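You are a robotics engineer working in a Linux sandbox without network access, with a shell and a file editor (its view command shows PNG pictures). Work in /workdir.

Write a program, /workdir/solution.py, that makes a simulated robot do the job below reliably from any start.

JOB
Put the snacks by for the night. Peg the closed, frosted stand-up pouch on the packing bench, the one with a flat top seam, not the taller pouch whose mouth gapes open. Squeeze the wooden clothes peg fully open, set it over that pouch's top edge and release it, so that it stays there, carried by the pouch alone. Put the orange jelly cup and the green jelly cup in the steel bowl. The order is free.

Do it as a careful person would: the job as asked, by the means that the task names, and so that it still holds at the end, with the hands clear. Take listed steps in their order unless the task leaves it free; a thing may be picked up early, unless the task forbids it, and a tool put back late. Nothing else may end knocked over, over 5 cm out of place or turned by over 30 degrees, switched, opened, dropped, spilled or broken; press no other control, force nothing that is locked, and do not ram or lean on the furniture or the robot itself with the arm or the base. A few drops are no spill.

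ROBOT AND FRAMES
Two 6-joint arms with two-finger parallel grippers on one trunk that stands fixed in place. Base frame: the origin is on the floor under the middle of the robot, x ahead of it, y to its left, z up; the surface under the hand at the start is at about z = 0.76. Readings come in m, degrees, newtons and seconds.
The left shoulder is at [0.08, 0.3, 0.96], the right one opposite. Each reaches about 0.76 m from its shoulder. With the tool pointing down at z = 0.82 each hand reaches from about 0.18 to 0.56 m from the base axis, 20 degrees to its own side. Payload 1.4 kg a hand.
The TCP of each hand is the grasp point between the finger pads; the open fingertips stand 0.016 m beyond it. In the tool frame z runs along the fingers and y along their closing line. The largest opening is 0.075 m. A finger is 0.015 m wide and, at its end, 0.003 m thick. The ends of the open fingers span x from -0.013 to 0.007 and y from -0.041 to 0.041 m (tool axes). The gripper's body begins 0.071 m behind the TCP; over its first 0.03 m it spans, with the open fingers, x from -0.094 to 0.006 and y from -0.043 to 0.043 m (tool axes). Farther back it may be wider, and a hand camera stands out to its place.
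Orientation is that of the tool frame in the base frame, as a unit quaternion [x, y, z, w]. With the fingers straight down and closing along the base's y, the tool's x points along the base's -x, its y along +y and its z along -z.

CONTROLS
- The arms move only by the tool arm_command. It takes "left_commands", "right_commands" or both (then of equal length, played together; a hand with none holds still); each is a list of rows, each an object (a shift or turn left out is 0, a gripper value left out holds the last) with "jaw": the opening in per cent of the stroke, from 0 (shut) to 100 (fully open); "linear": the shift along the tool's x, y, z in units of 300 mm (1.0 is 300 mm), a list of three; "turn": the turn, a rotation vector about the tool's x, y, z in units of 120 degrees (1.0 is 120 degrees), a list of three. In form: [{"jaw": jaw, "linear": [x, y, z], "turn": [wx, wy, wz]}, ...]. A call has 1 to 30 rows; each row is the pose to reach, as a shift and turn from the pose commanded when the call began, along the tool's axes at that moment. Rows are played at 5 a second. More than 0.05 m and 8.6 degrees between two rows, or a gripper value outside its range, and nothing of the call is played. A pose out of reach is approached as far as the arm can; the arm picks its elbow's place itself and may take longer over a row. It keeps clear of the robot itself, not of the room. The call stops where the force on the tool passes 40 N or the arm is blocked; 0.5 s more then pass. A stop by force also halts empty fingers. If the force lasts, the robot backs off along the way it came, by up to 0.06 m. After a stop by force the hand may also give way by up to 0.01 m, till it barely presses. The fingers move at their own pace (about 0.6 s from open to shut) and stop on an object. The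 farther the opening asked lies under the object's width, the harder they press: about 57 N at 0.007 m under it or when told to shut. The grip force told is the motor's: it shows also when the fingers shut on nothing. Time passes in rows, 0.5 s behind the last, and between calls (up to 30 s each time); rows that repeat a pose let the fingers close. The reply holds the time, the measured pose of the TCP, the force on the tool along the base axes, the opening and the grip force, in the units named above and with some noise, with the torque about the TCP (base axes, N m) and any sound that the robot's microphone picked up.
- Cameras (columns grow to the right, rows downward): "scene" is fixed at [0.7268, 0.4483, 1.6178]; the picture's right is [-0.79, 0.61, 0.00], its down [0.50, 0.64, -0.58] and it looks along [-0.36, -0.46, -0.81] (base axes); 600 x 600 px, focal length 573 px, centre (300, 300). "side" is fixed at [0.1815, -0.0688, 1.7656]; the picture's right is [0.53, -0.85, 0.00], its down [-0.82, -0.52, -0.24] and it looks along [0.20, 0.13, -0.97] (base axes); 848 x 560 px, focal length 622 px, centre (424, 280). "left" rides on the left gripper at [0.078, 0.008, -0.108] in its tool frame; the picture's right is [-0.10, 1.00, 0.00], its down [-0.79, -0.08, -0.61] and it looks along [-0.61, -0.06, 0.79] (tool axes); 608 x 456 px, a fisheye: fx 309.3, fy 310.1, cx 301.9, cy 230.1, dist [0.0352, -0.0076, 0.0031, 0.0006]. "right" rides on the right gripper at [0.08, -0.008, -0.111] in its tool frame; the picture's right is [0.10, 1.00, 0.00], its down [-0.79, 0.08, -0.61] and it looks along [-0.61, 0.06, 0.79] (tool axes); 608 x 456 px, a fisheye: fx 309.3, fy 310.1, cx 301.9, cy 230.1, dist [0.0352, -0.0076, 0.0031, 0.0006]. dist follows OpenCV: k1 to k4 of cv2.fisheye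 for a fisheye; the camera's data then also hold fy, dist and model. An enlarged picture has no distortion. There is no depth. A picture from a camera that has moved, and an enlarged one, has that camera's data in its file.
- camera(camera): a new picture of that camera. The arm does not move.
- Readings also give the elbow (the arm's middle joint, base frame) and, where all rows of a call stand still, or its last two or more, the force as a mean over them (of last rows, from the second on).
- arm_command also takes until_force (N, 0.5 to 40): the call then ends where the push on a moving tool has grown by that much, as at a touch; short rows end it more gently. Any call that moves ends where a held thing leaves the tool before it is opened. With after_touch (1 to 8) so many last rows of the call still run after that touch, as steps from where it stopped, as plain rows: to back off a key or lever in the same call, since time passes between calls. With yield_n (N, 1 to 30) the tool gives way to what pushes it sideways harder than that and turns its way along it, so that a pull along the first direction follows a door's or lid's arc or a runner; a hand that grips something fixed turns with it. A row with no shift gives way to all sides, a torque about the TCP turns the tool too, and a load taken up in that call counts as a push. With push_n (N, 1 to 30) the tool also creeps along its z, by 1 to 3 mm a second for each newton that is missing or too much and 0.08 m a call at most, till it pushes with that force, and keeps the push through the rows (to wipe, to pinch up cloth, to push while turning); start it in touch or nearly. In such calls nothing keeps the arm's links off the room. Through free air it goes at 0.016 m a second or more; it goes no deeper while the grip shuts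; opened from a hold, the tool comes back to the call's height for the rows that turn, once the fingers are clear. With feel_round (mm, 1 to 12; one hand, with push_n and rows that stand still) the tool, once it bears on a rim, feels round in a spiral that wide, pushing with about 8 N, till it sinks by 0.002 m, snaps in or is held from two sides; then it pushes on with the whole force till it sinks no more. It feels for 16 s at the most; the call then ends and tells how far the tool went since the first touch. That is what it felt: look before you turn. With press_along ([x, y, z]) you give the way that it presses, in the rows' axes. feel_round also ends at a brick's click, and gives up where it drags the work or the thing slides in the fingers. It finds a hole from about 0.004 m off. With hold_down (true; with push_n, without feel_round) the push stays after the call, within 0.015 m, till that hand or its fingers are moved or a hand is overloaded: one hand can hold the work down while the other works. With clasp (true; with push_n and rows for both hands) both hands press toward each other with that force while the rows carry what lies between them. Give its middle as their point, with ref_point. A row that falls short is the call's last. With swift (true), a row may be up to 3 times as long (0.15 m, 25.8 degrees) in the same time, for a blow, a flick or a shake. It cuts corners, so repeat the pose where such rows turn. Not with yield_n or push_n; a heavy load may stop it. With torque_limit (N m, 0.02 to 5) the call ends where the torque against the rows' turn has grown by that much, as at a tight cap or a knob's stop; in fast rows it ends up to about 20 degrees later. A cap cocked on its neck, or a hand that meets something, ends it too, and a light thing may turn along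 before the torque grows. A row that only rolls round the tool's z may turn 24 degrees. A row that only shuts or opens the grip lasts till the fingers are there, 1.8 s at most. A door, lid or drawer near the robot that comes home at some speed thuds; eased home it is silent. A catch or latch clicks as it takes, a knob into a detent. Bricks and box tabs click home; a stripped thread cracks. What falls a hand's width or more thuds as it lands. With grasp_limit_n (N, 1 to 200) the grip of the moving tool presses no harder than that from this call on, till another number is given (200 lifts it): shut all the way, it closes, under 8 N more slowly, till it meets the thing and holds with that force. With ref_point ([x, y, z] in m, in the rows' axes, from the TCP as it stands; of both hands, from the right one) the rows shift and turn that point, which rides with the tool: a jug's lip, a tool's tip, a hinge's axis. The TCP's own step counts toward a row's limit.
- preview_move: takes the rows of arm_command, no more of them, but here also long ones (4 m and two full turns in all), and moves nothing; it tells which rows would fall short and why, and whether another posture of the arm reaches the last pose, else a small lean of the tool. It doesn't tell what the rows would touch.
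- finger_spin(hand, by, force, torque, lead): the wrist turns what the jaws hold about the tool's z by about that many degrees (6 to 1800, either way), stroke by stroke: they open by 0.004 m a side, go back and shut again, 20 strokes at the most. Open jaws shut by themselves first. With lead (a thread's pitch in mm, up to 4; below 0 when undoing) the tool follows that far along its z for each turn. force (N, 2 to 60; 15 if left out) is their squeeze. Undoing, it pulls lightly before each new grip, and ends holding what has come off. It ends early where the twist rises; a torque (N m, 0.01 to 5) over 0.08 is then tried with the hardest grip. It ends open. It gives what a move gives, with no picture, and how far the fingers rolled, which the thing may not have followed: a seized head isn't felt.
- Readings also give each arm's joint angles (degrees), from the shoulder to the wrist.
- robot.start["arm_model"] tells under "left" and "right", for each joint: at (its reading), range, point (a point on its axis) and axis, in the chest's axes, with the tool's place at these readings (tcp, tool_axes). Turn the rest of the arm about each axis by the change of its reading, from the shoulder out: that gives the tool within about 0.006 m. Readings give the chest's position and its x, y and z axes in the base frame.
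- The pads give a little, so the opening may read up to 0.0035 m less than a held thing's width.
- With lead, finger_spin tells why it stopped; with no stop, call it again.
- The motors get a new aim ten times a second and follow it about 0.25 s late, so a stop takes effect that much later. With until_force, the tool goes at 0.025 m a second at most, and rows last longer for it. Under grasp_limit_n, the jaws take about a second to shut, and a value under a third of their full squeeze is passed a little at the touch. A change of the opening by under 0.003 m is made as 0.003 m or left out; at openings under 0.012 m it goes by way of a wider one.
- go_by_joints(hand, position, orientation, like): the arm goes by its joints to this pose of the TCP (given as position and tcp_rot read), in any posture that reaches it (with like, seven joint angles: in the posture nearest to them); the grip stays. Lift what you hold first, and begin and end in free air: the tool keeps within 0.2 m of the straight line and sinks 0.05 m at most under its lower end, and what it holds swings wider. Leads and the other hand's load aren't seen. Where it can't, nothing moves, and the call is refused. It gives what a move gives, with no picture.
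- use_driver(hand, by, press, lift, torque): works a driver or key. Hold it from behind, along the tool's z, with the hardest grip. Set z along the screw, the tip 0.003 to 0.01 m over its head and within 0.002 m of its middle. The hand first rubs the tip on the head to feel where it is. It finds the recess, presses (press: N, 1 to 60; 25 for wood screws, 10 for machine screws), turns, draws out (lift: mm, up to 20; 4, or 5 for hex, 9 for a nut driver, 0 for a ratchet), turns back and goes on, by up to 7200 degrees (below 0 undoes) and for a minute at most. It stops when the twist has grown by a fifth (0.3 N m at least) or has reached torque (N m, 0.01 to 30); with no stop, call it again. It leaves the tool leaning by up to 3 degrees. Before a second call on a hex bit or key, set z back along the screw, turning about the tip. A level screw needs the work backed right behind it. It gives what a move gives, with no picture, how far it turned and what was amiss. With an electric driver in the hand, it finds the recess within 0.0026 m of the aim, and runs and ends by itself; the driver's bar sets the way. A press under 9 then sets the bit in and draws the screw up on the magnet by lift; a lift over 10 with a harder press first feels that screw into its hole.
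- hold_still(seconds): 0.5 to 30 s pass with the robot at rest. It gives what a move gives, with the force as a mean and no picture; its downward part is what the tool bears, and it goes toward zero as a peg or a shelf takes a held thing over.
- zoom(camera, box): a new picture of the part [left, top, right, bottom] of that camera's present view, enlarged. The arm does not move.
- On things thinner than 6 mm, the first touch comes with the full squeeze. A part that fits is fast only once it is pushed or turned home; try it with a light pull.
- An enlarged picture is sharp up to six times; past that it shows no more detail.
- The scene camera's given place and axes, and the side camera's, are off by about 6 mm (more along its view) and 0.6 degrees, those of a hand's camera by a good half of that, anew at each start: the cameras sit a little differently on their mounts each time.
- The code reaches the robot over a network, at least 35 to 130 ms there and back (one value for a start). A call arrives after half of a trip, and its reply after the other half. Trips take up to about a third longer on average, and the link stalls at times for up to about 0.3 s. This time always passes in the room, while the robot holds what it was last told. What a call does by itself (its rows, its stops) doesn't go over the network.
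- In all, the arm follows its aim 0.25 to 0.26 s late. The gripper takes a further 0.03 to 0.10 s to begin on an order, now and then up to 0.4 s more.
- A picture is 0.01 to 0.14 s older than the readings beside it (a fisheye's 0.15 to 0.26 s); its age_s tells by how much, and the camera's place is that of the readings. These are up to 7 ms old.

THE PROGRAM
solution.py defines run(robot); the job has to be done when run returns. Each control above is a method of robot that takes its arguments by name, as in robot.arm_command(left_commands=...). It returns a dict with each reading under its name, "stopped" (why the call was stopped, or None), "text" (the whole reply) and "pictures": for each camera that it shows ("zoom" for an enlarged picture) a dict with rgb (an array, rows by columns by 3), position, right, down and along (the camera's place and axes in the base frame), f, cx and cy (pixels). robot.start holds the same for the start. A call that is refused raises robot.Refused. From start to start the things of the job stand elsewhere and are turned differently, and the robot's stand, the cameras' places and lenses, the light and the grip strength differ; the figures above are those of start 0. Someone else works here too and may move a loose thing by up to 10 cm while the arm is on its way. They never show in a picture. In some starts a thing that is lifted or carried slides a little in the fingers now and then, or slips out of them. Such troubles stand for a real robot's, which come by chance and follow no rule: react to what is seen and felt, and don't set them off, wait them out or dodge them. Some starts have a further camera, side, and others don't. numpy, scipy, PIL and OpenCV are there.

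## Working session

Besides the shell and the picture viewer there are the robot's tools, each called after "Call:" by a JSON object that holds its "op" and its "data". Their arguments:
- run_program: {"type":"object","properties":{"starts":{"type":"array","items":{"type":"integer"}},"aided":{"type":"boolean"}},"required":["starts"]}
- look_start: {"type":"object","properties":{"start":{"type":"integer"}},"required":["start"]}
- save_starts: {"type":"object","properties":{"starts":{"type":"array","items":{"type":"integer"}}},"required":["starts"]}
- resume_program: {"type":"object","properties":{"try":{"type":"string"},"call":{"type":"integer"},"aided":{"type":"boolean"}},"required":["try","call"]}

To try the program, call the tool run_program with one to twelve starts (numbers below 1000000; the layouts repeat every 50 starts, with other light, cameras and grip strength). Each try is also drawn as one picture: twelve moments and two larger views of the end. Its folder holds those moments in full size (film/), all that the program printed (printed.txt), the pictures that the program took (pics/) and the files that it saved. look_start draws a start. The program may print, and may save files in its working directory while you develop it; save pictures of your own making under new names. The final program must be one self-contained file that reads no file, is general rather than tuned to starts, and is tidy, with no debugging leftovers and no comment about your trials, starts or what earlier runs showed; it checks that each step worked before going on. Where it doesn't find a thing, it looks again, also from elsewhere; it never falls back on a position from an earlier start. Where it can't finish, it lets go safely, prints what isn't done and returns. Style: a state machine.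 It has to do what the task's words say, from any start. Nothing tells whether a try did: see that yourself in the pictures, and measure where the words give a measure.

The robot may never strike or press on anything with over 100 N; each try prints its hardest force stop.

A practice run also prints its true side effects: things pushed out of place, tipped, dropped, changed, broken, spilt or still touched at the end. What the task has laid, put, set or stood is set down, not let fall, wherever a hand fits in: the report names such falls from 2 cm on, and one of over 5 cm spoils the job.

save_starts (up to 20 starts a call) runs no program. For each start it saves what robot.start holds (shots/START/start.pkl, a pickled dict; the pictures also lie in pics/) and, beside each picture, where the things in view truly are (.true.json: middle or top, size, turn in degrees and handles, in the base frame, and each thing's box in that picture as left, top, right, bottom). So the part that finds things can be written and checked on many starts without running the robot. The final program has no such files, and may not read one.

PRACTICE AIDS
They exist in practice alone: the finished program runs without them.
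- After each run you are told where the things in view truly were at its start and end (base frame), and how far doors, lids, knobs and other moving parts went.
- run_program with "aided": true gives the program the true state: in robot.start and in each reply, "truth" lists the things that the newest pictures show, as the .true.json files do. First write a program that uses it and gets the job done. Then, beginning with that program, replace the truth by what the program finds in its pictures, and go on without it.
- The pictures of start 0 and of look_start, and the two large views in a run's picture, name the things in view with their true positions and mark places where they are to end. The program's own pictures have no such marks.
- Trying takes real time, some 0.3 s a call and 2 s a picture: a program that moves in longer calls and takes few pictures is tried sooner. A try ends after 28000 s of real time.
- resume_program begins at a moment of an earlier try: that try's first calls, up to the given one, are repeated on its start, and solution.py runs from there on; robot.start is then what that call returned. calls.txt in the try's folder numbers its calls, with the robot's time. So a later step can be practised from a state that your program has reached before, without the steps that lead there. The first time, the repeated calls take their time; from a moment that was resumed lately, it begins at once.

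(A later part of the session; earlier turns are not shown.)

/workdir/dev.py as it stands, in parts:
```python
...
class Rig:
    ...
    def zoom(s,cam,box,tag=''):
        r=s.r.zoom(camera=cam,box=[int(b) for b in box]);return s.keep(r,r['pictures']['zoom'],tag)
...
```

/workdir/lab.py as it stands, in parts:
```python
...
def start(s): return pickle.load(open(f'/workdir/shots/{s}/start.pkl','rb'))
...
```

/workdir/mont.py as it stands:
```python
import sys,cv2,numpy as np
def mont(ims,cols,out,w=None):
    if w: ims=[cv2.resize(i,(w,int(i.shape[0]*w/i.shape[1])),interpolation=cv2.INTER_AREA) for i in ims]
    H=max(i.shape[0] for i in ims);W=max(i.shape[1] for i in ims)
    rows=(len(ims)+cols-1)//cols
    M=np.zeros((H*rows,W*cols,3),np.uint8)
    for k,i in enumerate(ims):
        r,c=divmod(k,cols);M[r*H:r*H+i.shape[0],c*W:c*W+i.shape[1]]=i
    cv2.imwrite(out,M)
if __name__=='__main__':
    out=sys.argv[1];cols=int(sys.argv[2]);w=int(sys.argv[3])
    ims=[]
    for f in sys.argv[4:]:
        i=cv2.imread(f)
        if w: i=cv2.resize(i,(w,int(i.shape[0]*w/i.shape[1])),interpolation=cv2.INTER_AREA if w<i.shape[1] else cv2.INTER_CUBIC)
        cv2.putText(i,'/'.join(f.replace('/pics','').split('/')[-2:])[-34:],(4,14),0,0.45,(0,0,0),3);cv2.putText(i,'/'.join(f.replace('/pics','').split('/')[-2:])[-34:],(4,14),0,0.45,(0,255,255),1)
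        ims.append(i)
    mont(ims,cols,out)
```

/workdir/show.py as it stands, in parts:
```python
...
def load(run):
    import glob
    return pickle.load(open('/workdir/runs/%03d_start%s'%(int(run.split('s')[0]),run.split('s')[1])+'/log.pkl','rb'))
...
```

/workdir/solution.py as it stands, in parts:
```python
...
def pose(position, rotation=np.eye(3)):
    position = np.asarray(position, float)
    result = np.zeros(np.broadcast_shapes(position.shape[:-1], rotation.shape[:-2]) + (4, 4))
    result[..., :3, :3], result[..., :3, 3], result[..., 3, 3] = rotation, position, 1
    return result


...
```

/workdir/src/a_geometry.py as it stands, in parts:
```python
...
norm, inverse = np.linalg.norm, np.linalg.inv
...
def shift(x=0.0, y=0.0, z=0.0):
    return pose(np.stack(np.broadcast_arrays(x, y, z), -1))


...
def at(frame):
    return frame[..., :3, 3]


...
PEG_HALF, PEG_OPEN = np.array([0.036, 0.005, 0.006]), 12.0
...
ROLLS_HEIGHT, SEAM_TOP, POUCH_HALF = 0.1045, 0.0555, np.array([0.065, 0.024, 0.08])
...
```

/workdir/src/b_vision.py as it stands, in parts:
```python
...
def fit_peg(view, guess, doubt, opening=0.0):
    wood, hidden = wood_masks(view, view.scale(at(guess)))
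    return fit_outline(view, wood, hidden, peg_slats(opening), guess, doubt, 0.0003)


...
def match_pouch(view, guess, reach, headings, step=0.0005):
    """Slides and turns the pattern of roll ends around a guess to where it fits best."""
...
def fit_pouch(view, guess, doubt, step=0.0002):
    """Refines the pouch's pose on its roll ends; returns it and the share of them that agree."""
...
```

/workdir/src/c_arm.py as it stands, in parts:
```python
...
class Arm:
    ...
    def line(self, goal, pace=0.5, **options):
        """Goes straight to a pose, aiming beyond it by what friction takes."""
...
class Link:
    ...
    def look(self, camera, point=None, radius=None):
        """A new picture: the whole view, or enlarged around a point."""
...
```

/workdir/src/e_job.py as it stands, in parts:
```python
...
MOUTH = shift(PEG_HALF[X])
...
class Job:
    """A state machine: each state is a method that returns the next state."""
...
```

View /workdir/v/a.png

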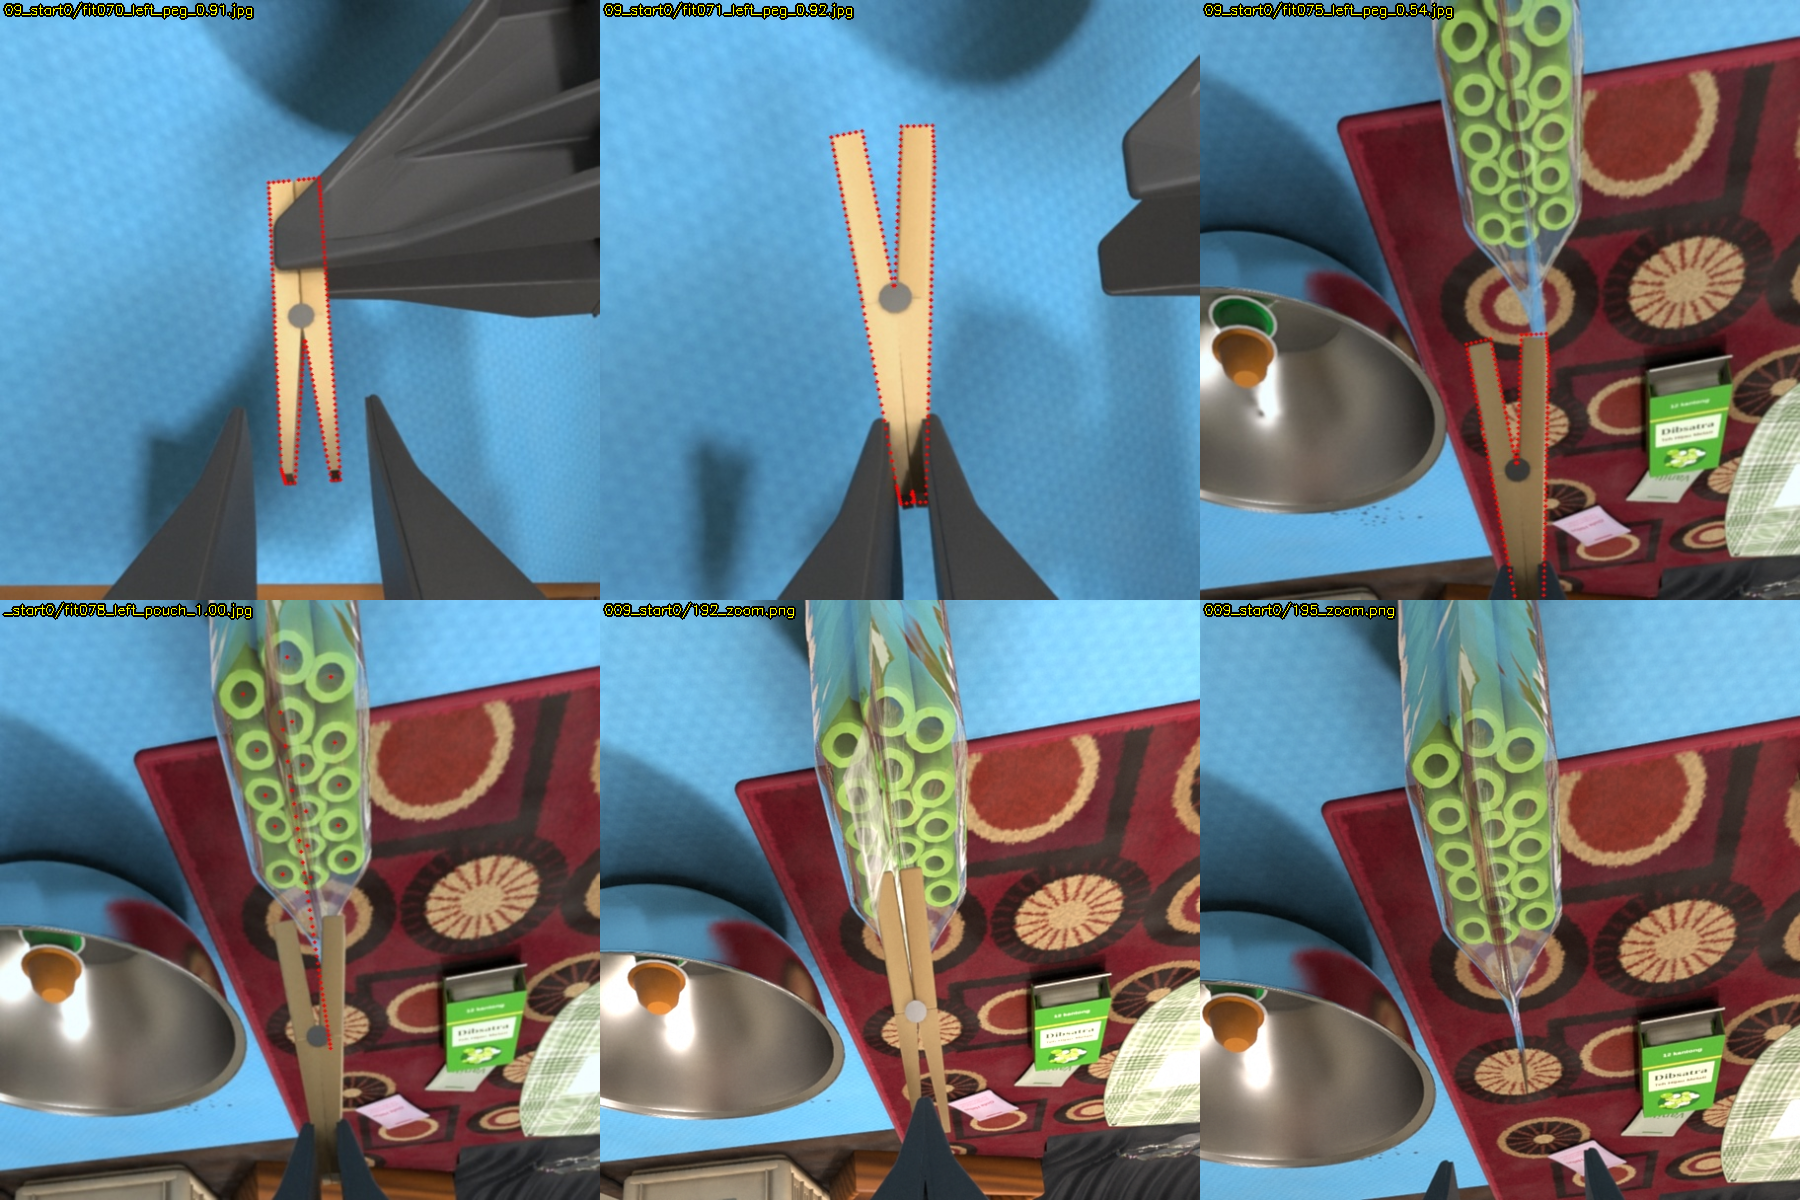

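View /workdir/runs/009_start0/film.png

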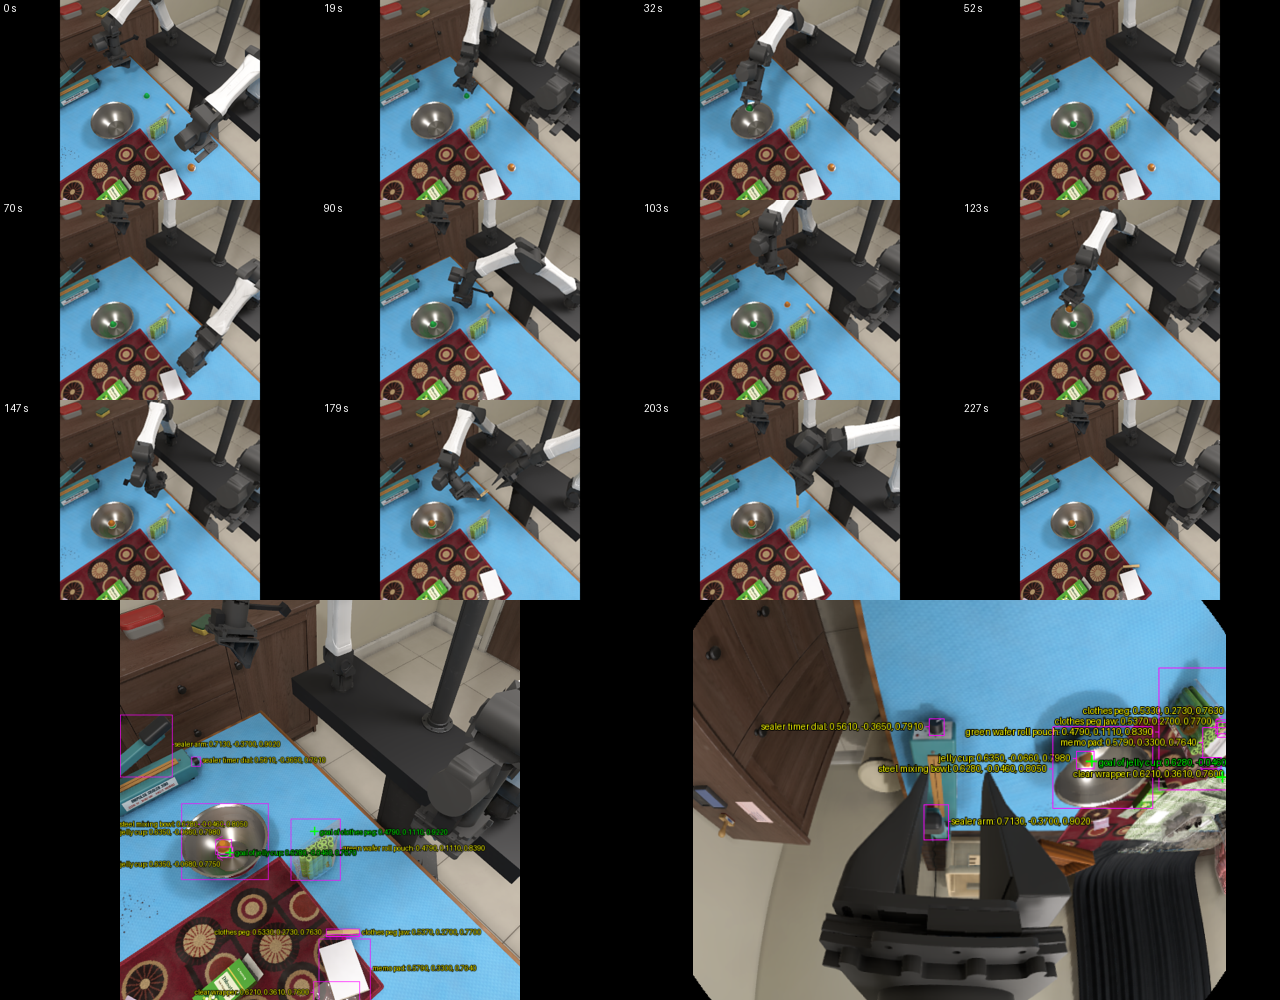

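```bash
cd /workdir && cat truth.py; python3 -c "
import pickle
d=pickle.load(open('runs/009_start0/fit079.pkl','rb'));print(d['truth'],d['tool'],d['out'])
d=pickle.load(open('runs/009_start0/fit078.pkl','rb'));print(d['truth'],d['out'])
"; ls runs/009_start0/*.txt; cat runs/009_start0/printed.txt | tail -20
```

```text
import json,glob,numpy as np
def things(s):
    th={}
    for f in glob.glob(f'/workdir/shots/{s}/pics/*.true.json'):
        for t in json.load(open(f))['things']:
            th[(t['name'],tuple(t['centre']))]=t
    o={}
    for (n,c),t in sorted(th.items()): o.setdefault(n,[]).append(t)
    return o
[{'name': 'clothes peg', 'centre': [0.47, 0.108, 0.962], 'size': [0.072, 0.01, 0.006], 'yaw': -116.0, 'tilt': 96, 'foot_top_z': [0.925, 0.998]}] [[-0.81109594  0.06134946  0.58168688  0.4651    ]
 [ 0.05278907  0.99810369 -0.03165985  0.1123    ]
 [-0.58252613  0.00502753 -0.81279642  0.9997    ]
 [ 0.          0.          0.          1.        ]] (array([[-0.01596261, -0.99861951,  0.05004268,  0.4703104 ],
       [-0.00465932,  0.0501228 ,  0.99873219,  0.11169372],
       [-0.99986173,  0.01570921, -0.00545297,  0.96169335],
       [ 0.        ,  0.        ,  0.        ,  1.        ]]), np.float64(0.701067615658363))
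[{'name': 'green wafer roll pouch', 'centre': [0.479, 0.111, 0.84], 'size': [0.13, 0.047, 0.16], 'yaw': -2.0, 'tilt': 0, 'foot_top_z': [0.76, 0.92]}] (array([[ 0.99866184,  0.04936297,  0.01542183,  0.47832381],
       [-0.04947614,  0.99875046,  0.00704532,  0.11100725],
       [-0.01505478, -0.00779891,  0.99985625,  0.86594726],
       [ 0.        ,  0.        ,  0.        ,  1.        ]]), np.float64(1.0))
runs/009_start0/calls.txt
runs/009_start0/log.txt
runs/009_start0/printed.txt
   SOUND ['heard: thud']
   STOP stopped in row 6 (left hand): the held thing left the tool; the commanded pose is now the measured one
   SOUND ['heard: thud, thud']
   SOUND ['heard: thud']
done
```

```bash
cd /workdir && cat > exp_head.py <<'EOF'

np.set_printoptions(precision=1, suppress=True, linewidth=200)
def T(o, name): return [t for t in o.get('truth', []) if t['name'].startswith(name)]
def tool_of(o, n): return pose(o[n+'_position'], Rotation.from_quat(o[n+'_tcp_rot']).as_matrix())
def rel(robot, o, n, d, k=1, **kw):
    R = tool_of(o, n)[:3, :3]; v = R.T @ np.array(d)
    return robot.arm_command(**{n+'_commands': [{'linear': list(v*(i+1)/k/0.3)} for i in range(k)]}, **kw)
EOF
cat > exp.sh <<'EOF'
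#!/bin/sh
cd /workdir; cat src/[a-e]_*.py exp_head.py $1 > solution.py
EOF
chmod +x exp.sh
cat > e1.py <<'EOF'
def run(robot):
    o = robot.start
    for i in range(14):
        z = robot.zoom(camera='left', box=[230,130,380,280])
        print(i, o['left_position'], o['left_width'], o['left_contact_force'], o.get('stopped'), [(t['name'][-4:], t['centre'], t['tilt']) for t in T(z,'clothes')+T(z,'green')], 'heard' in o['text'])
        if o['left_width'] < 0.002: break
        o = rel(robot, o, 'left', [0,0,-0.002], 2)
EOF
./exp.sh e1.py
```

```text
(no output)
```

Call:
{"op": "resume_program", "data": {"try": "009_start0", "call": 161, "aided": true}}

```text
start 0: the program crashed; ended at 219 s after 1 calls; force stops 0; side effects: peg is still touched; peg jaw is still touched; picture: runs/010_start0/film.png
truly, at the start (base frame, m): clothes peg jaw middle [0.34, 0.041, 0.769], turned to -0.0 degrees (shut 0.0, open 12.0); clothes peg middle [0.34, 0.036, 0.763], turned 86.0 degrees; green wafer roll pouch middle [0.479, 0.111, 0.84], turned -2.0 degrees; jelly cup middle [0.464, 0.33, 0.771], turned -63.0 degrees; steel mixing bowl middle [0.628, -0.046, 0.805], turned 6.0 degrees; jelly cup middle [0.389, -0.115, 0.771], turned -42.0 degrees; sealer timer dial middle [0.561, -0.365, 0.791], turned to 0.0 degrees (shut 0.0, open 240.0); memo pad middle [0.579, 0.33, 0.764], turned -110.0 degrees; clear wrapper middle [0.621, 0.361, 0.76], its own corners [[0.588, 0.399, 0.76], [0.58, 0.33, 0.76], [0.655, 0.322, 0.76], [0.662, 0.391, 0.76]], 100% lying open; sealer arm middle [0.713, -0.37, 0.902], turned to -0.0 degrees (shut 0.0, open 20.0); heat sealer middle [0.73, -0.37, 0.809], turned -90.0 degrees; tea carton flap middle [0.727,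 0.212, 0.768], turned to 52.0 degrees (shut 0.0, open 88.0); foil tea packet middle [0.795, 0.217, 0.77], turned 94.0 degrees; tea carton middle [0.793, 0.217, 0.772], turned 94.0 degrees
truly, at the end (base frame, m): clothes peg jaw middle [0.47, 0.115, 0.957], turned to 12.0 degrees (shut 0.0, open 12.0); clothes peg middle [0.47, 0.108, 0.962], turned -116.0 degrees; green wafer roll pouch middle [0.479, 0.111, 0.84], turned -2.0 degrees; jelly cup middle [0.635, -0.066, 0.798], turned -93.0 degrees; steel mixing bowl middle [0.628, -0.046, 0.805], turned 6.0 degrees; jelly cup middle [0.635, -0.068, 0.775], turned -19.0 degrees; sealer timer dial middle [0.561, -0.365, 0.791], turned to 0.0 degrees (shut 0.0, open 240.0); memo pad middle [0.579, 0.33, 0.764], turned -110.0 degrees; tea carton flap middle [0.727, 0.212, 0.768], turned to 52.0 degrees (shut 0.0, open 88.0); clear wrapper middle [0.621, 0.361, 0.76], its own corners [[0.588, 0.399, 0.76], [0.58, 0.33, 0.76], [0.655, 0.322, 0.76], [0.662, 0.391, 0.76]], 100% lying open; sealer arm middle [0.713, -0.37, 0.902], turned to -0.0 degrees (shut 0.0, open 20.0); foil tea packet middle [0.795, 0.217, 0.77], turned 94.0 degrees; tea carton middle [0.793, 0.217, 0.772], turned 94.0 degrees
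truly, parts that move: clothes peg jaw turns from 0 (shut) to 12 (open) degrees: -0 at the start, -0 to 12 on the way, 12 at the end; sealer timer dial turns from 0 (shut) to 240 (open) degrees: 0 at the start, 0 to 0 on the way, 0 at the end; sealer arm turns from 0 (shut) to 20 (open) degrees: -0 at the start, -0 to -0 on the way, -0 at the end; tea carton flap turns from 0 (shut) to 88 (open) degrees: 52 at the start, 52 to 52 on the way, 52 at the end
Traceback (most recent call last):
  File "solution.py", line 1246, in run
    print(i, o['left_position'], o['left_width'], o['left_contact_force'], o.get('stopped'), [(t['name'][-4:], t['centre'], t['tilt']) for t in T(z,'clothes')+T(z,'green')], 'heard' in o['text'])
                                                                                                                            ~^^^^^^^^
KeyError: 'tilt'
```

```bash
cd /workdir && sed -i "s/t\['tilt'\]/t.get('tilt')/" e1.py && ./exp.sh e1.py
```

```text
(no output)
```

Call:
{"op": "resume_program", "data": {"try": "009_start0", "call": 161, "aided": true}}

```text
start 0: the program ran to its end; ended at 234 s after 28 calls; force stops 0; side effects: peg is still touched; peg jaw is still touched; picture: runs/011_start0/film.png
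truly, at the start (base frame, m): clothes peg jaw middle [0.34, 0.041, 0.769], turned to -0.0 degrees (shut 0.0, open 12.0); clothes peg middle [0.34, 0.036, 0.763], turned 86.0 degrees; green wafer roll pouch middle [0.479, 0.111, 0.84], turned -2.0 degrees; jelly cup middle [0.464, 0.33, 0.771], turned -63.0 degrees; steel mixing bowl middle [0.628, -0.046, 0.805], turned 6.0 degrees; jelly cup middle [0.389, -0.115, 0.771], turned -42.0 degrees; sealer timer dial middle [0.561, -0.365, 0.791], turned to 0.0 degrees (shut 0.0, open 240.0); memo pad middle [0.579, 0.33, 0.764], turned -110.0 degrees; clear wrapper middle [0.621, 0.361, 0.76], its own corners [[0.588, 0.399, 0.76], [0.58, 0.33, 0.76], [0.655, 0.322, 0.76], [0.662, 0.391, 0.76]], 100% lying open; sealer arm middle [0.713, -0.37, 0.902], turned to -0.0 degrees (shut 0.0, open 20.0); heat sealer middle [0.73, -0.37, 0.809], turned -90.0 degrees; tea carton flap middle [0.727, 0.212, 0.768], turned to 52.0 degrees (shut 0.0, open 88.0); foil tea packet middle [0.795, 0.217, 0.77], turned 94.0 degrees; tea carton middle [0.793, 0.217, 0.772], turned 94.0 degrees
truly, at the end (base frame, m): clothes peg jaw middle [0.48, 0.111, 0.951], turned to 12.0 degrees (shut 0.0, open 12.0); clothes peg middle [0.481, 0.104, 0.956], turned -168.0 degrees; green wafer roll pouch middle [0.479, 0.111, 0.84], turned -2.0 degrees; jelly cup middle [0.635, -0.066, 0.798], turned -93.0 degrees; steel mixing bowl middle [0.628, -0.046, 0.805], turned 6.0 degrees; jelly cup middle [0.635, -0.068, 0.775], turned -19.0 degrees; memo pad middle [0.579, 0.33, 0.764], turned -110.0 degrees; sealer timer dial middle [0.561, -0.365, 0.791], turned to 0.0 degrees (shut 0.0, open 240.0); tea carton flap middle [0.727, 0.212, 0.768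], turned to 52.0 degrees (shut 0.0, open 88.0); clear wrapper middle [0.621, 0.361, 0.76], its own corners [[0.588, 0.399, 0.76], [0.58, 0.33, 0.76], [0.655, 0.322, 0.76], [0.662, 0.391, 0.76]], 100% lying open; sealer arm middle [0.713, -0.37, 0.902], turned to -0.0 degrees (shut 0.0, open 20.0); foil tea packet middle [0.795, 0.217, 0.77], turned 94.0 degrees; tea carton middle [0.793, 0.217, 0.772], turned 94.0 degrees
truly, parts that move: clothes peg jaw turns from 0 (shut) to 12 (open) degrees: -0 at the start, -0 to 12 on the way, 12 at the end; sealer timer dial turns from 0 (shut) to 240 (open) degrees: 0 at the start, 0 to 0 on the way, 0 at the end; sealer arm turns from 0 (shut) to 20 (open) degrees: -0 at the start, -0 to -0 on the way, -0 at the end; tea carton flap turns from 0 (shut) to 88 (open) degrees: 52 at the start, 52 to 52 on the way, 52 at the end
0 [0.4651, 0.112, 0.9997] 0.0055 [-3.5, 2.7, -1.4] None [(' jaw', [0.47, 0.115, 0.957], None), (' peg', [0.47, 0.108, 0.962], 96), ('ouch', [0.479, 0.111, 0.84], 0)] False
1 [0.465, 0.1117, 0.9997] 0.0055 [-1.4, 1.2, 0.0] None [(' jaw', [0.47, 0.115, 0.957], None), (' peg', [0.47, 0.108, 0.961], 96), ('ouch', [0.479, 0.111, 0.84], 0)] False
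2 [0.4649, 0.1119, 0.9979] 0.0055 [1.8, -0.9, 1.8] None [(' jaw', [0.47, 0.115, 0.955], None), (' peg', [0.47, 0.108, 0.96], 96), ('ouch', [0.479, 0.111, 0.84], 0)] False
3 [0.4655, 0.1116, 0.9968] 0.0055 [-0.1, 0.0, 1.3] None [(' jaw', [0.471, 0.115, 0.954], None), (' peg', [0.471, 0.108, 0.959], 96), ('ouch', [0.479, 0.111, 0.84], 0)] False
4 [0.466, 0.1117, 0.9963] 0.0055 [0.3, -0.2, 1.7] None [(' jaw', [0.471, 0.115, 0.954], None), (' peg', [0.471, 0.108, 0.958], 96), ('ouch', [0.479, 0.111, 0.84], 0)] False
5 [0.467, 0.1106, 0.9944] 0.0055 [1.3, -1.7, 2.5] None [(' jaw', [0.472, 0.114, 0.952], None), (' peg', [0.472, 0.107, 0.957], 96), ('ouch', [0.479, 0.111, 0.84], 0)] False
6 [0.4692, 0.1103, 0.9947] 0.0053 [0.3, 0.0, 4.0] None [(' jaw', [0.473, 0.113, 0.952], None), (' peg', [0.473, 0.106, 0.957], 96), ('ouch', [0.479, 0.11, 0.84], 0)] False
7 [0.4711, 0.1093, 0.9947] 0.0053 [2.9, -1.9, 4.6] None [(' jaw', [0.475, 0.113, 0.952], None), (' peg', [0.475, 0.106, 0.956], 95), ('ouch', [0.479, 0.11, 0.84], 0)] False
8 [0.4729, 0.1086, 0.9948] 0.0055 [3.6, -1.1, 4.2] None [(' jaw', [0.476, 0.113, 0.952], None), (' peg', [0.476, 0.106, 0.956], 95), ('ouch', [0.479, 0.111, 0.84], 0)] False
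9 [0.4736, 0.1087, 0.9945] 0.0055 [2.4, -1.7, 5.5] None [(' jaw', [0.476, 0.113, 0.952], None), (' peg', [0.477, 0.106, 0.956], 94), ('ouch', [0.479, 0.111, 0.84], 0)] False
10 [0.4752, 0.1075, 0.9942] 0.0055 [1.5, -1.5, 7.1] None [(' jaw', [0.477, 0.112, 0.952], None), (' peg', [0.478, 0.105, 0.956], 94), ('ouch', [0.479, 0.111, 0.84], 0)] False
11 [0.4767, 0.1077, 0.9941] 0.0055 [4.1, -2.7, 6.6] None [(' jaw', [0.478, 0.112, 0.952], None), (' peg', [0.479, 0.105, 0.956], 94), ('ouch', [0.479, 0.111, 0.84], 0)] False
12 [0.4785, 0.1077, 0.9934] 0.0055 [3.2, -0.8, 8.2] None [(' jaw', [0.479, 0.112, 0.951], None), (' peg', [0.48, 0.105, 0.956], 94), ('ouch', [0.479, 0.111, 0.84], 0)] False
13 [0.4789, 0.1077, 0.9934] 0.0055 [2.9, -2.3, 7.2] None [(' jaw', [0.479, 0.112, 0.951], None), (' peg', [0.48, 0.105, 0.956], 94), ('ouch', [0.479, 0.111, 0.84], 0)] False
```

```bash
cd /workdir && R=runs/011_start0 && ls $R/pics | grep png | tr '\n' ' '; F=($(ls $R/pics/*zoom.png)); python3 mont.py v/a.png 3 600 ${F[0]} ${F[4]} ${F[5]} ${F[6]} ${F[9]} ${F[13]}
```

```text
192_zoom.png 194_zoom.png 196_zoom.png 198_zoom.png 200_zoom.png 202_zoom.png 204_zoom.png 206_zoom.png 208_zoom.png 210_zoom.png 213_zoom.png 215_zoom.png 217_zoom.png 219_zoom.png 
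```

View /workdir/v/a.png

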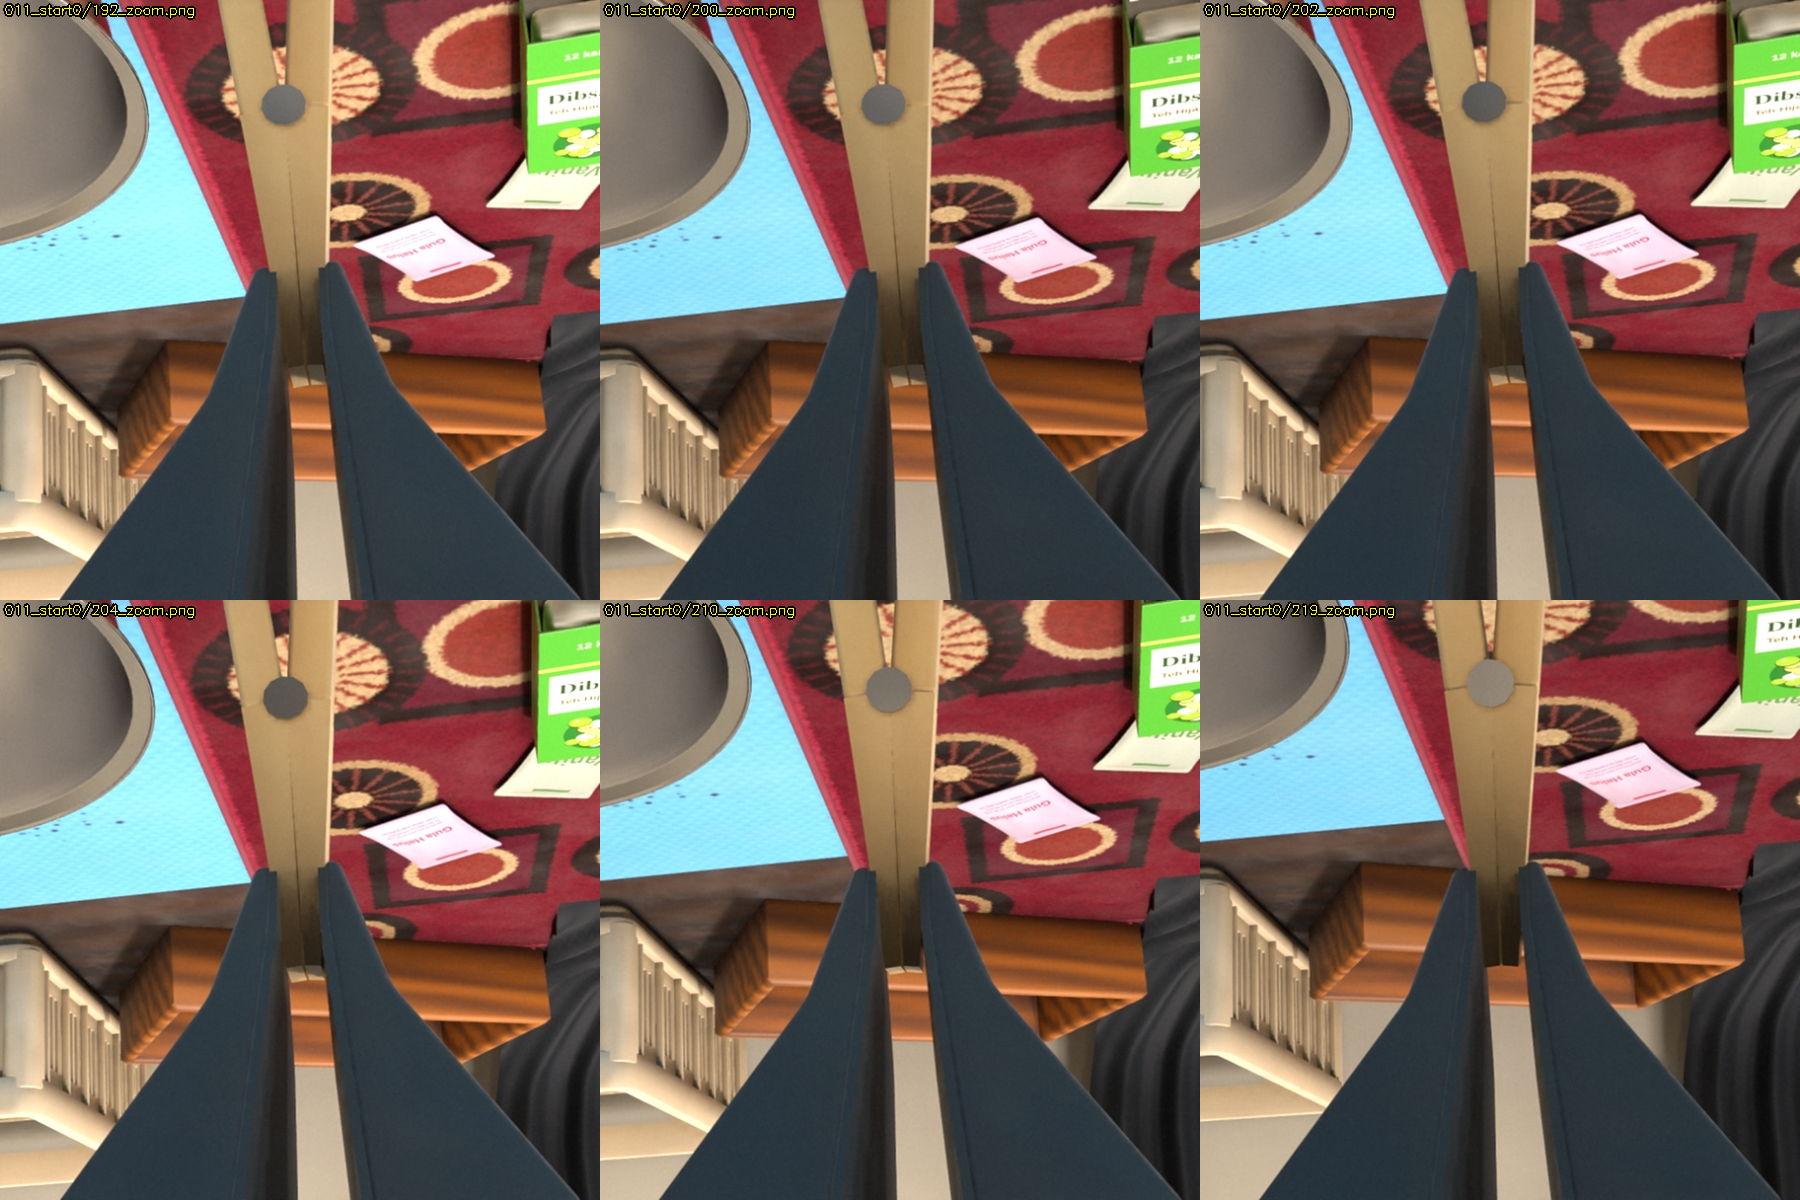

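```bash
cd /workdir && cat >> exp_head.py <<'EOF'
class Fake:
    def __init__(s, r):
        s.r = r; s.Refused = r.Refused; s.start = dict(r.start); s.start['pictures'] = {}
        for c in ('side', 'scene', 'left', 'right'):
            try: s.start['pictures'][c] = r.camera(camera=c)['pictures'][c]
            except r.Refused: pass
    def __getattr__(s, k):
        f = getattr(s.r, k)
        def g(**kw):
            o = f(**kw)
            if o.get('truth') and o.get('pictures'): s.last = o
            if o.get('stopped'): print('STOP', o['stopped'])
            if 'heard' in o.get('text', ''): print('SOUND')
            return o
        return g
EOF
cat > e2.py <<'EOF'
import pickle
def run(robot):
    robot = Fake(robot); job = Job(robot); L = job.link; arm = job.arms['left']
    L.offsets['left'] = np.array([7.1, -1.1, -9.]) / 1000
    L.gains['left'] = pickle.load(open('/workdir/runs/009_start0/fit079.pkl','rb'))['gain']
    d = pickle.load(open('/workdir/runs/009_start0/fit079.pkl','rb')); grip = inverse(d['tool']) @ d['out'][0]
    pouch = pickle.load(open('/workdir/runs/009_start0/fit078.pkl','rb'))['out'][0]
    def see(tag):
        nonlocal pouch, grip
        view = L.look('left', at(arm.tool @ grip @ MOUTH), 0.05)
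        pouch, q = fit_pouch(view, match_pouch(view, pouch, 0.01, range(-4, 5, 2)), (0.005, 0.005, 0.008, 3, 3, 3))
        peg, q2 = fit_peg(view, arm.tool @ grip, (0.001, 0.001, 0.001, 0.5, 2, 1), PEG_OPEN)
        now = inverse(pouch) @ peg @ MOUTH
        if tag: print(tag, (at(now) - [0, 0, SEAM_TOP]) * 1000, f'{q:.2f} {q2:.2f}', arm.width, L.readings['left_contact_force'], [(t['centre'], t.get('tilt')) for t in T(robot.last, 'clothes') + T(robot.last, 'green')])
        return at(now) - [0, 0, SEAM_TOP]
    for dy in (0.001, 0.002, -0.001, 0.003, -0.002, 0.0):
        for i in range(4):
            p = see('')
            miss = np.array([-0.01, dy, 0.002]) - p
            if abs(miss[1]) < 0.0003 and abs(miss[2]) < 0.002: break
            arm.line(pose(pouch[:3, :3] @ miss) @ arm.tool, 0.3)
        see(f'dy {dy} hover')
        for i in range(2):
            arm.line(shift(z=-0.005) @ arm.tool, 0.15)
            see('   down')
        arm.line(shift(z=0.009) @ arm.tool, 0.15)
EOF
./exp.sh e2.py
```

```text
(no output)
```

Call:
{"op": "resume_program", "data": {"try": "009_start0", "call": 161, "aided": true}}

```text
start 0: the program ran to its end; ended at 288 s after 81 calls; force stops 0; side effects: none; picture: runs/012_start0/film.png
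truly, at the start (base frame, m): clothes peg jaw middle [0.34, 0.041, 0.769], turned to -0.0 degrees (shut 0.0, open 12.0); clothes peg middle [0.34, 0.036, 0.763], turned 86.0 degrees; green wafer roll pouch middle [0.479, 0.111, 0.84], turned -2.0 degrees; jelly cup middle [0.464, 0.33, 0.771], turned -63.0 degrees; steel mixing bowl middle [0.628, -0.046, 0.805], turned 6.0 degrees; jelly cup middle [0.389, -0.115, 0.771], turned -42.0 degrees; sealer timer dial middle [0.561, -0.365, 0.791], turned to 0.0 degrees (shut 0.0, open 240.0); memo pad middle [0.579, 0.33, 0.764], turned -110.0 degrees; clear wrapper middle [0.621, 0.361, 0.76], its own corners [[0.588, 0.399, 0.76], [0.58, 0.33, 0.76], [0.655, 0.322, 0.76], [0.662, 0.391, 0.76]], 100% lying open; sealer arm middle [0.713, -0.37, 0.902], turned to -0.0 degrees (shut 0.0, open 20.0); heat sealer middle [0.73, -0.37, 0.809], turned -90.0 degrees; tea carton flap middle [0.727, 0.212, 0.768], turned to 52.0 degrees (shut 0.0, open 88.0); foil tea packet middle [0.795, 0.217, 0.77], turned 94.0 degrees; tea carton middle [0.793, 0.217, 0.772], turned 94.0 degrees
truly, at the end (base frame, m): clothes peg jaw middle [0.48, 0.147, 0.876], turned to -0.0 degrees (shut 0.0, open 12.0); clothes peg middle [0.481, 0.15, 0.884], turned -101.0 degrees; green wafer roll pouch middle [0.478, 0.112, 0.835]; jelly cup middle [0.635, -0.066, 0.798], turned -93.0 degrees; steel mixing bowl middle [0.628, -0.046, 0.805], turned 6.0 degrees; jelly cup middle [0.635, -0.068, 0.775], turned -19.0 degrees; memo pad middle [0.579, 0.33, 0.764], turned -110.0 degrees; sealer timer dial middle [0.561, -0.365, 0.791], turned to 0.0 degrees (shut 0.0, open 240.0); tea carton flap middle [0.727, 0.212, 0.768], turned to 52.0 degrees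 (shut 0.0, open 88.0); clear wrapper middle [0.621, 0.361, 0.76], its own corners [[0.588, 0.399, 0.76], [0.58, 0.33, 0.76], [0.655, 0.322, 0.76], [0.662, 0.391, 0.76]], 100% lying open; sealer arm middle [0.713, -0.37, 0.902], turned to -0.0 degrees (shut 0.0, open 20.0); foil tea packet middle [0.795, 0.217, 0.77], turned 94.0 degrees; tea carton middle [0.793, 0.217, 0.772], turned 94.0 degrees
truly, parts that move: clothes peg jaw turns from 0 (shut) to 12 (open) degrees: -0 at the start, -0 to 12 on the way, -0 at the end; sealer timer dial turns from 0 (shut) to 240 (open) degrees: 0 at the start, 0 to 0 on the way, 0 at the end; sealer arm turns from 0 (shut) to 20 (open) degrees: -0 at the start, -0 to -0 on the way, -0 at the end; tea carton flap turns from 0 (shut) to 88 (open) degrees: 52 at the start, 52 to 52 on the way, 52 at the end
, -1.1, 1.7] [([0.473, 0.116, 0.949], None), ([0.473, 0.109, 0.953], 96), ([0.479, 0.111, 0.84], 0)]
STOP stopped in row 2 (left hand): the held thing left the tool; the commanded pose is now the measured one
SOUND
dy 0.002 hover [-9.1  2.   5. ] 0.62 0.42 0.0 [2.5, -0.5, 1.4] [([0.479, 0.147, 0.875], None), ([0.48, 0.15, 0.882], 164), ([0.478, 0.112, 0.835], None)]
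   down [-11.8   2.3  -2.6] 0.81 0.37 0.0 [3.8, -1.4, 2.9] [([0.479, 0.148, 0.876], None), ([0.48, 0.151, 0.884], 161), ([0.478, 0.112, 0.835], None)]
   down [-10.1   2.8  -7.2] 0.81 0.40 0.0 [4.7, -1.4, 1.4] [([0.479, 0.148, 0.876], None), ([0.479, 0.151, 0.883], 163), ([0.478, 0.112, 0.835], None)]
dy -0.001 hover [-11.8  -0.6  -0. ] 0.75 0.36 0.0 [-4.9, 2.1, -1.9] [([0.479, 0.146, 0.876], None), ([0.479, 0.148, 0.884], 159), ([0.478, 0.112, 0.835], None)]
   down [-10.2  -1.2  -5.7] 0.81 0.37 0.0 [1.1, 0.4, 1.6] [([0.48, 0.146, 0.875], None), ([0.48, 0.149, 0.883], 162), ([0.478, 0.112, 0.835], None)]
   down [-9.4  0.8 -8.5] 0.81 0.36 0.0 [0.5, -0.6, 2.2] [([0.48, 0.147, 0.876], None), ([0.48, 0.149, 0.884], 161), ([0.478, 0.112, 0.835], None)]
dy 0.003 hover [-10.1   3.2   4.2] 0.75 0.45 0.0 [4.3, -2.6, 1.0] [([0.479, 0.148, 0.876], None), ([0.479, 0.15, 0.884], 160), ([0.478, 0.112, 0.835], None)]
   down [-10.6   3.6  -2.5] 0.75 0.41 0.0 [0.8, -1.3, -0.6] [([0.479, 0.148, 0.876], None), ([0.479, 0.151, 0.884], 160), ([0.478, 0.112, 0.835], None)]
   down [-10.8   3.7  -3.7] 0.81 0.37 0.0 [3.8, -3.1, 0.8] [([0.479, 0.148, 0.876], None), ([0.479, 0.15, 0.884], 161), ([0.478, 0.112, 0.835], None)]
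dy -0.002 hover [-9.7 -1.2  2.7] 0.75 0.37 0.0 [0.1, 0.3, 1.4] [([0.479, 0.148, 0.876], None), ([0.479, 0.15, 0.884], 161), ([0.478, 0.112, 0.835], None)]
   down [-8.4 -2.3 -1.7] 0.75 0.39 0.0 [0.8, 0.4, 1.8] [([0.479, 0.147, 0.876], None), ([0.479, 0.15, 0.884], 160), ([0.478, 0.112, 0.835], None)]
   down [-6.1 -1.1 -8.5] 0.81 0.41 0.0 [0.7, 0.5, 2.7] [([0.48, 0.147, 0.876], None), ([0.481, 0.149, 0.883], 161), ([0.478, 0.112, 0.835], None)]
dy 0.0 hover [-10.4   0.1   1.8] 0.75 0.38 0.0 [-0.8, -0.5, -2.0] [([0.479, 0.148, 0.876], None), ([0.479, 0.151, 0.884], 160), ([0.478, 0.112, 0.835], None)]
   down [-10.4  -0.   -0.1] 0.75 0.36 0.0 [3.2, -2.6, 1.4] [([0.479, 0.148, 0.876], None), ([0.479, 0.15, 0.884], 160), ([0.478, 0.112, 0.835], None)]
   down [-10.7  -0.3  -5.6] 0.81 0.34 0.0 [3.3, -2.2, 2.2] [([0.48, 0.147, 0.875], None), ([0.481, 0.15, 0.883], 162), ([0.478, 0.112, 0.835], None)]
```

```bash
cd /workdir && R=runs/012_start0 && head -6 $R/printed.txt; F=($(ls $R/pics/*zoom.png)); python3 mont.py v/a.png 4 480 ${F[1]} ${F[2]} ${F[3]} ${F[4]} ${F[5]} ${F[6]} ${F[7]} ${F[8]}; head -30 $R/calls.txt | tail -5
```

```text
dy 0.001 hover [-7.9  0.6  1.1] 0.81 0.75 0.0055 [-4.7, 1.7, -2.0] [([0.472, 0.116, 0.954], None), ([0.472, 0.109, 0.959], 96), ([0.479, 0.111, 0.84], 0)]
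   down [-7.1  0.5 -0.1] 0.81 0.77 0.0055 [-0.8, -0.3, 2.1] [([0.473, 0.116, 0.952], None), ([0.473, 0.109, 0.957], 96), ([0.479, 0.111, 0.84], 0)]
   down [-7.1  0.3 -3.9] 0.88 0.77 0.0055 [-1.6, -1.1, 1.7] [([0.473, 0.116, 0.949], None), ([0.473, 0.109, 0.953], 96), ([0.479, 0.111, 0.84], 0)]
STOP stopped in row 2 (left hand): the held thing left the tool; the commanded pose is now the measured one
SOUND
dy 0.002 hover [-9.1  2.   5. ] 0.62 0.42 0.0 [2.5, -0.5, 1.4] [([0.479, 0.147, 0.875], None), ([0.48, 0.15, 0.882], 164), ([0.478, 0.112, 0.835], None)]
26 24.9 s arm_command
27 26.5 s arm_command
28 31.6 s arm_command
29 31.6 s camera
30 34.1 s arm_command
```

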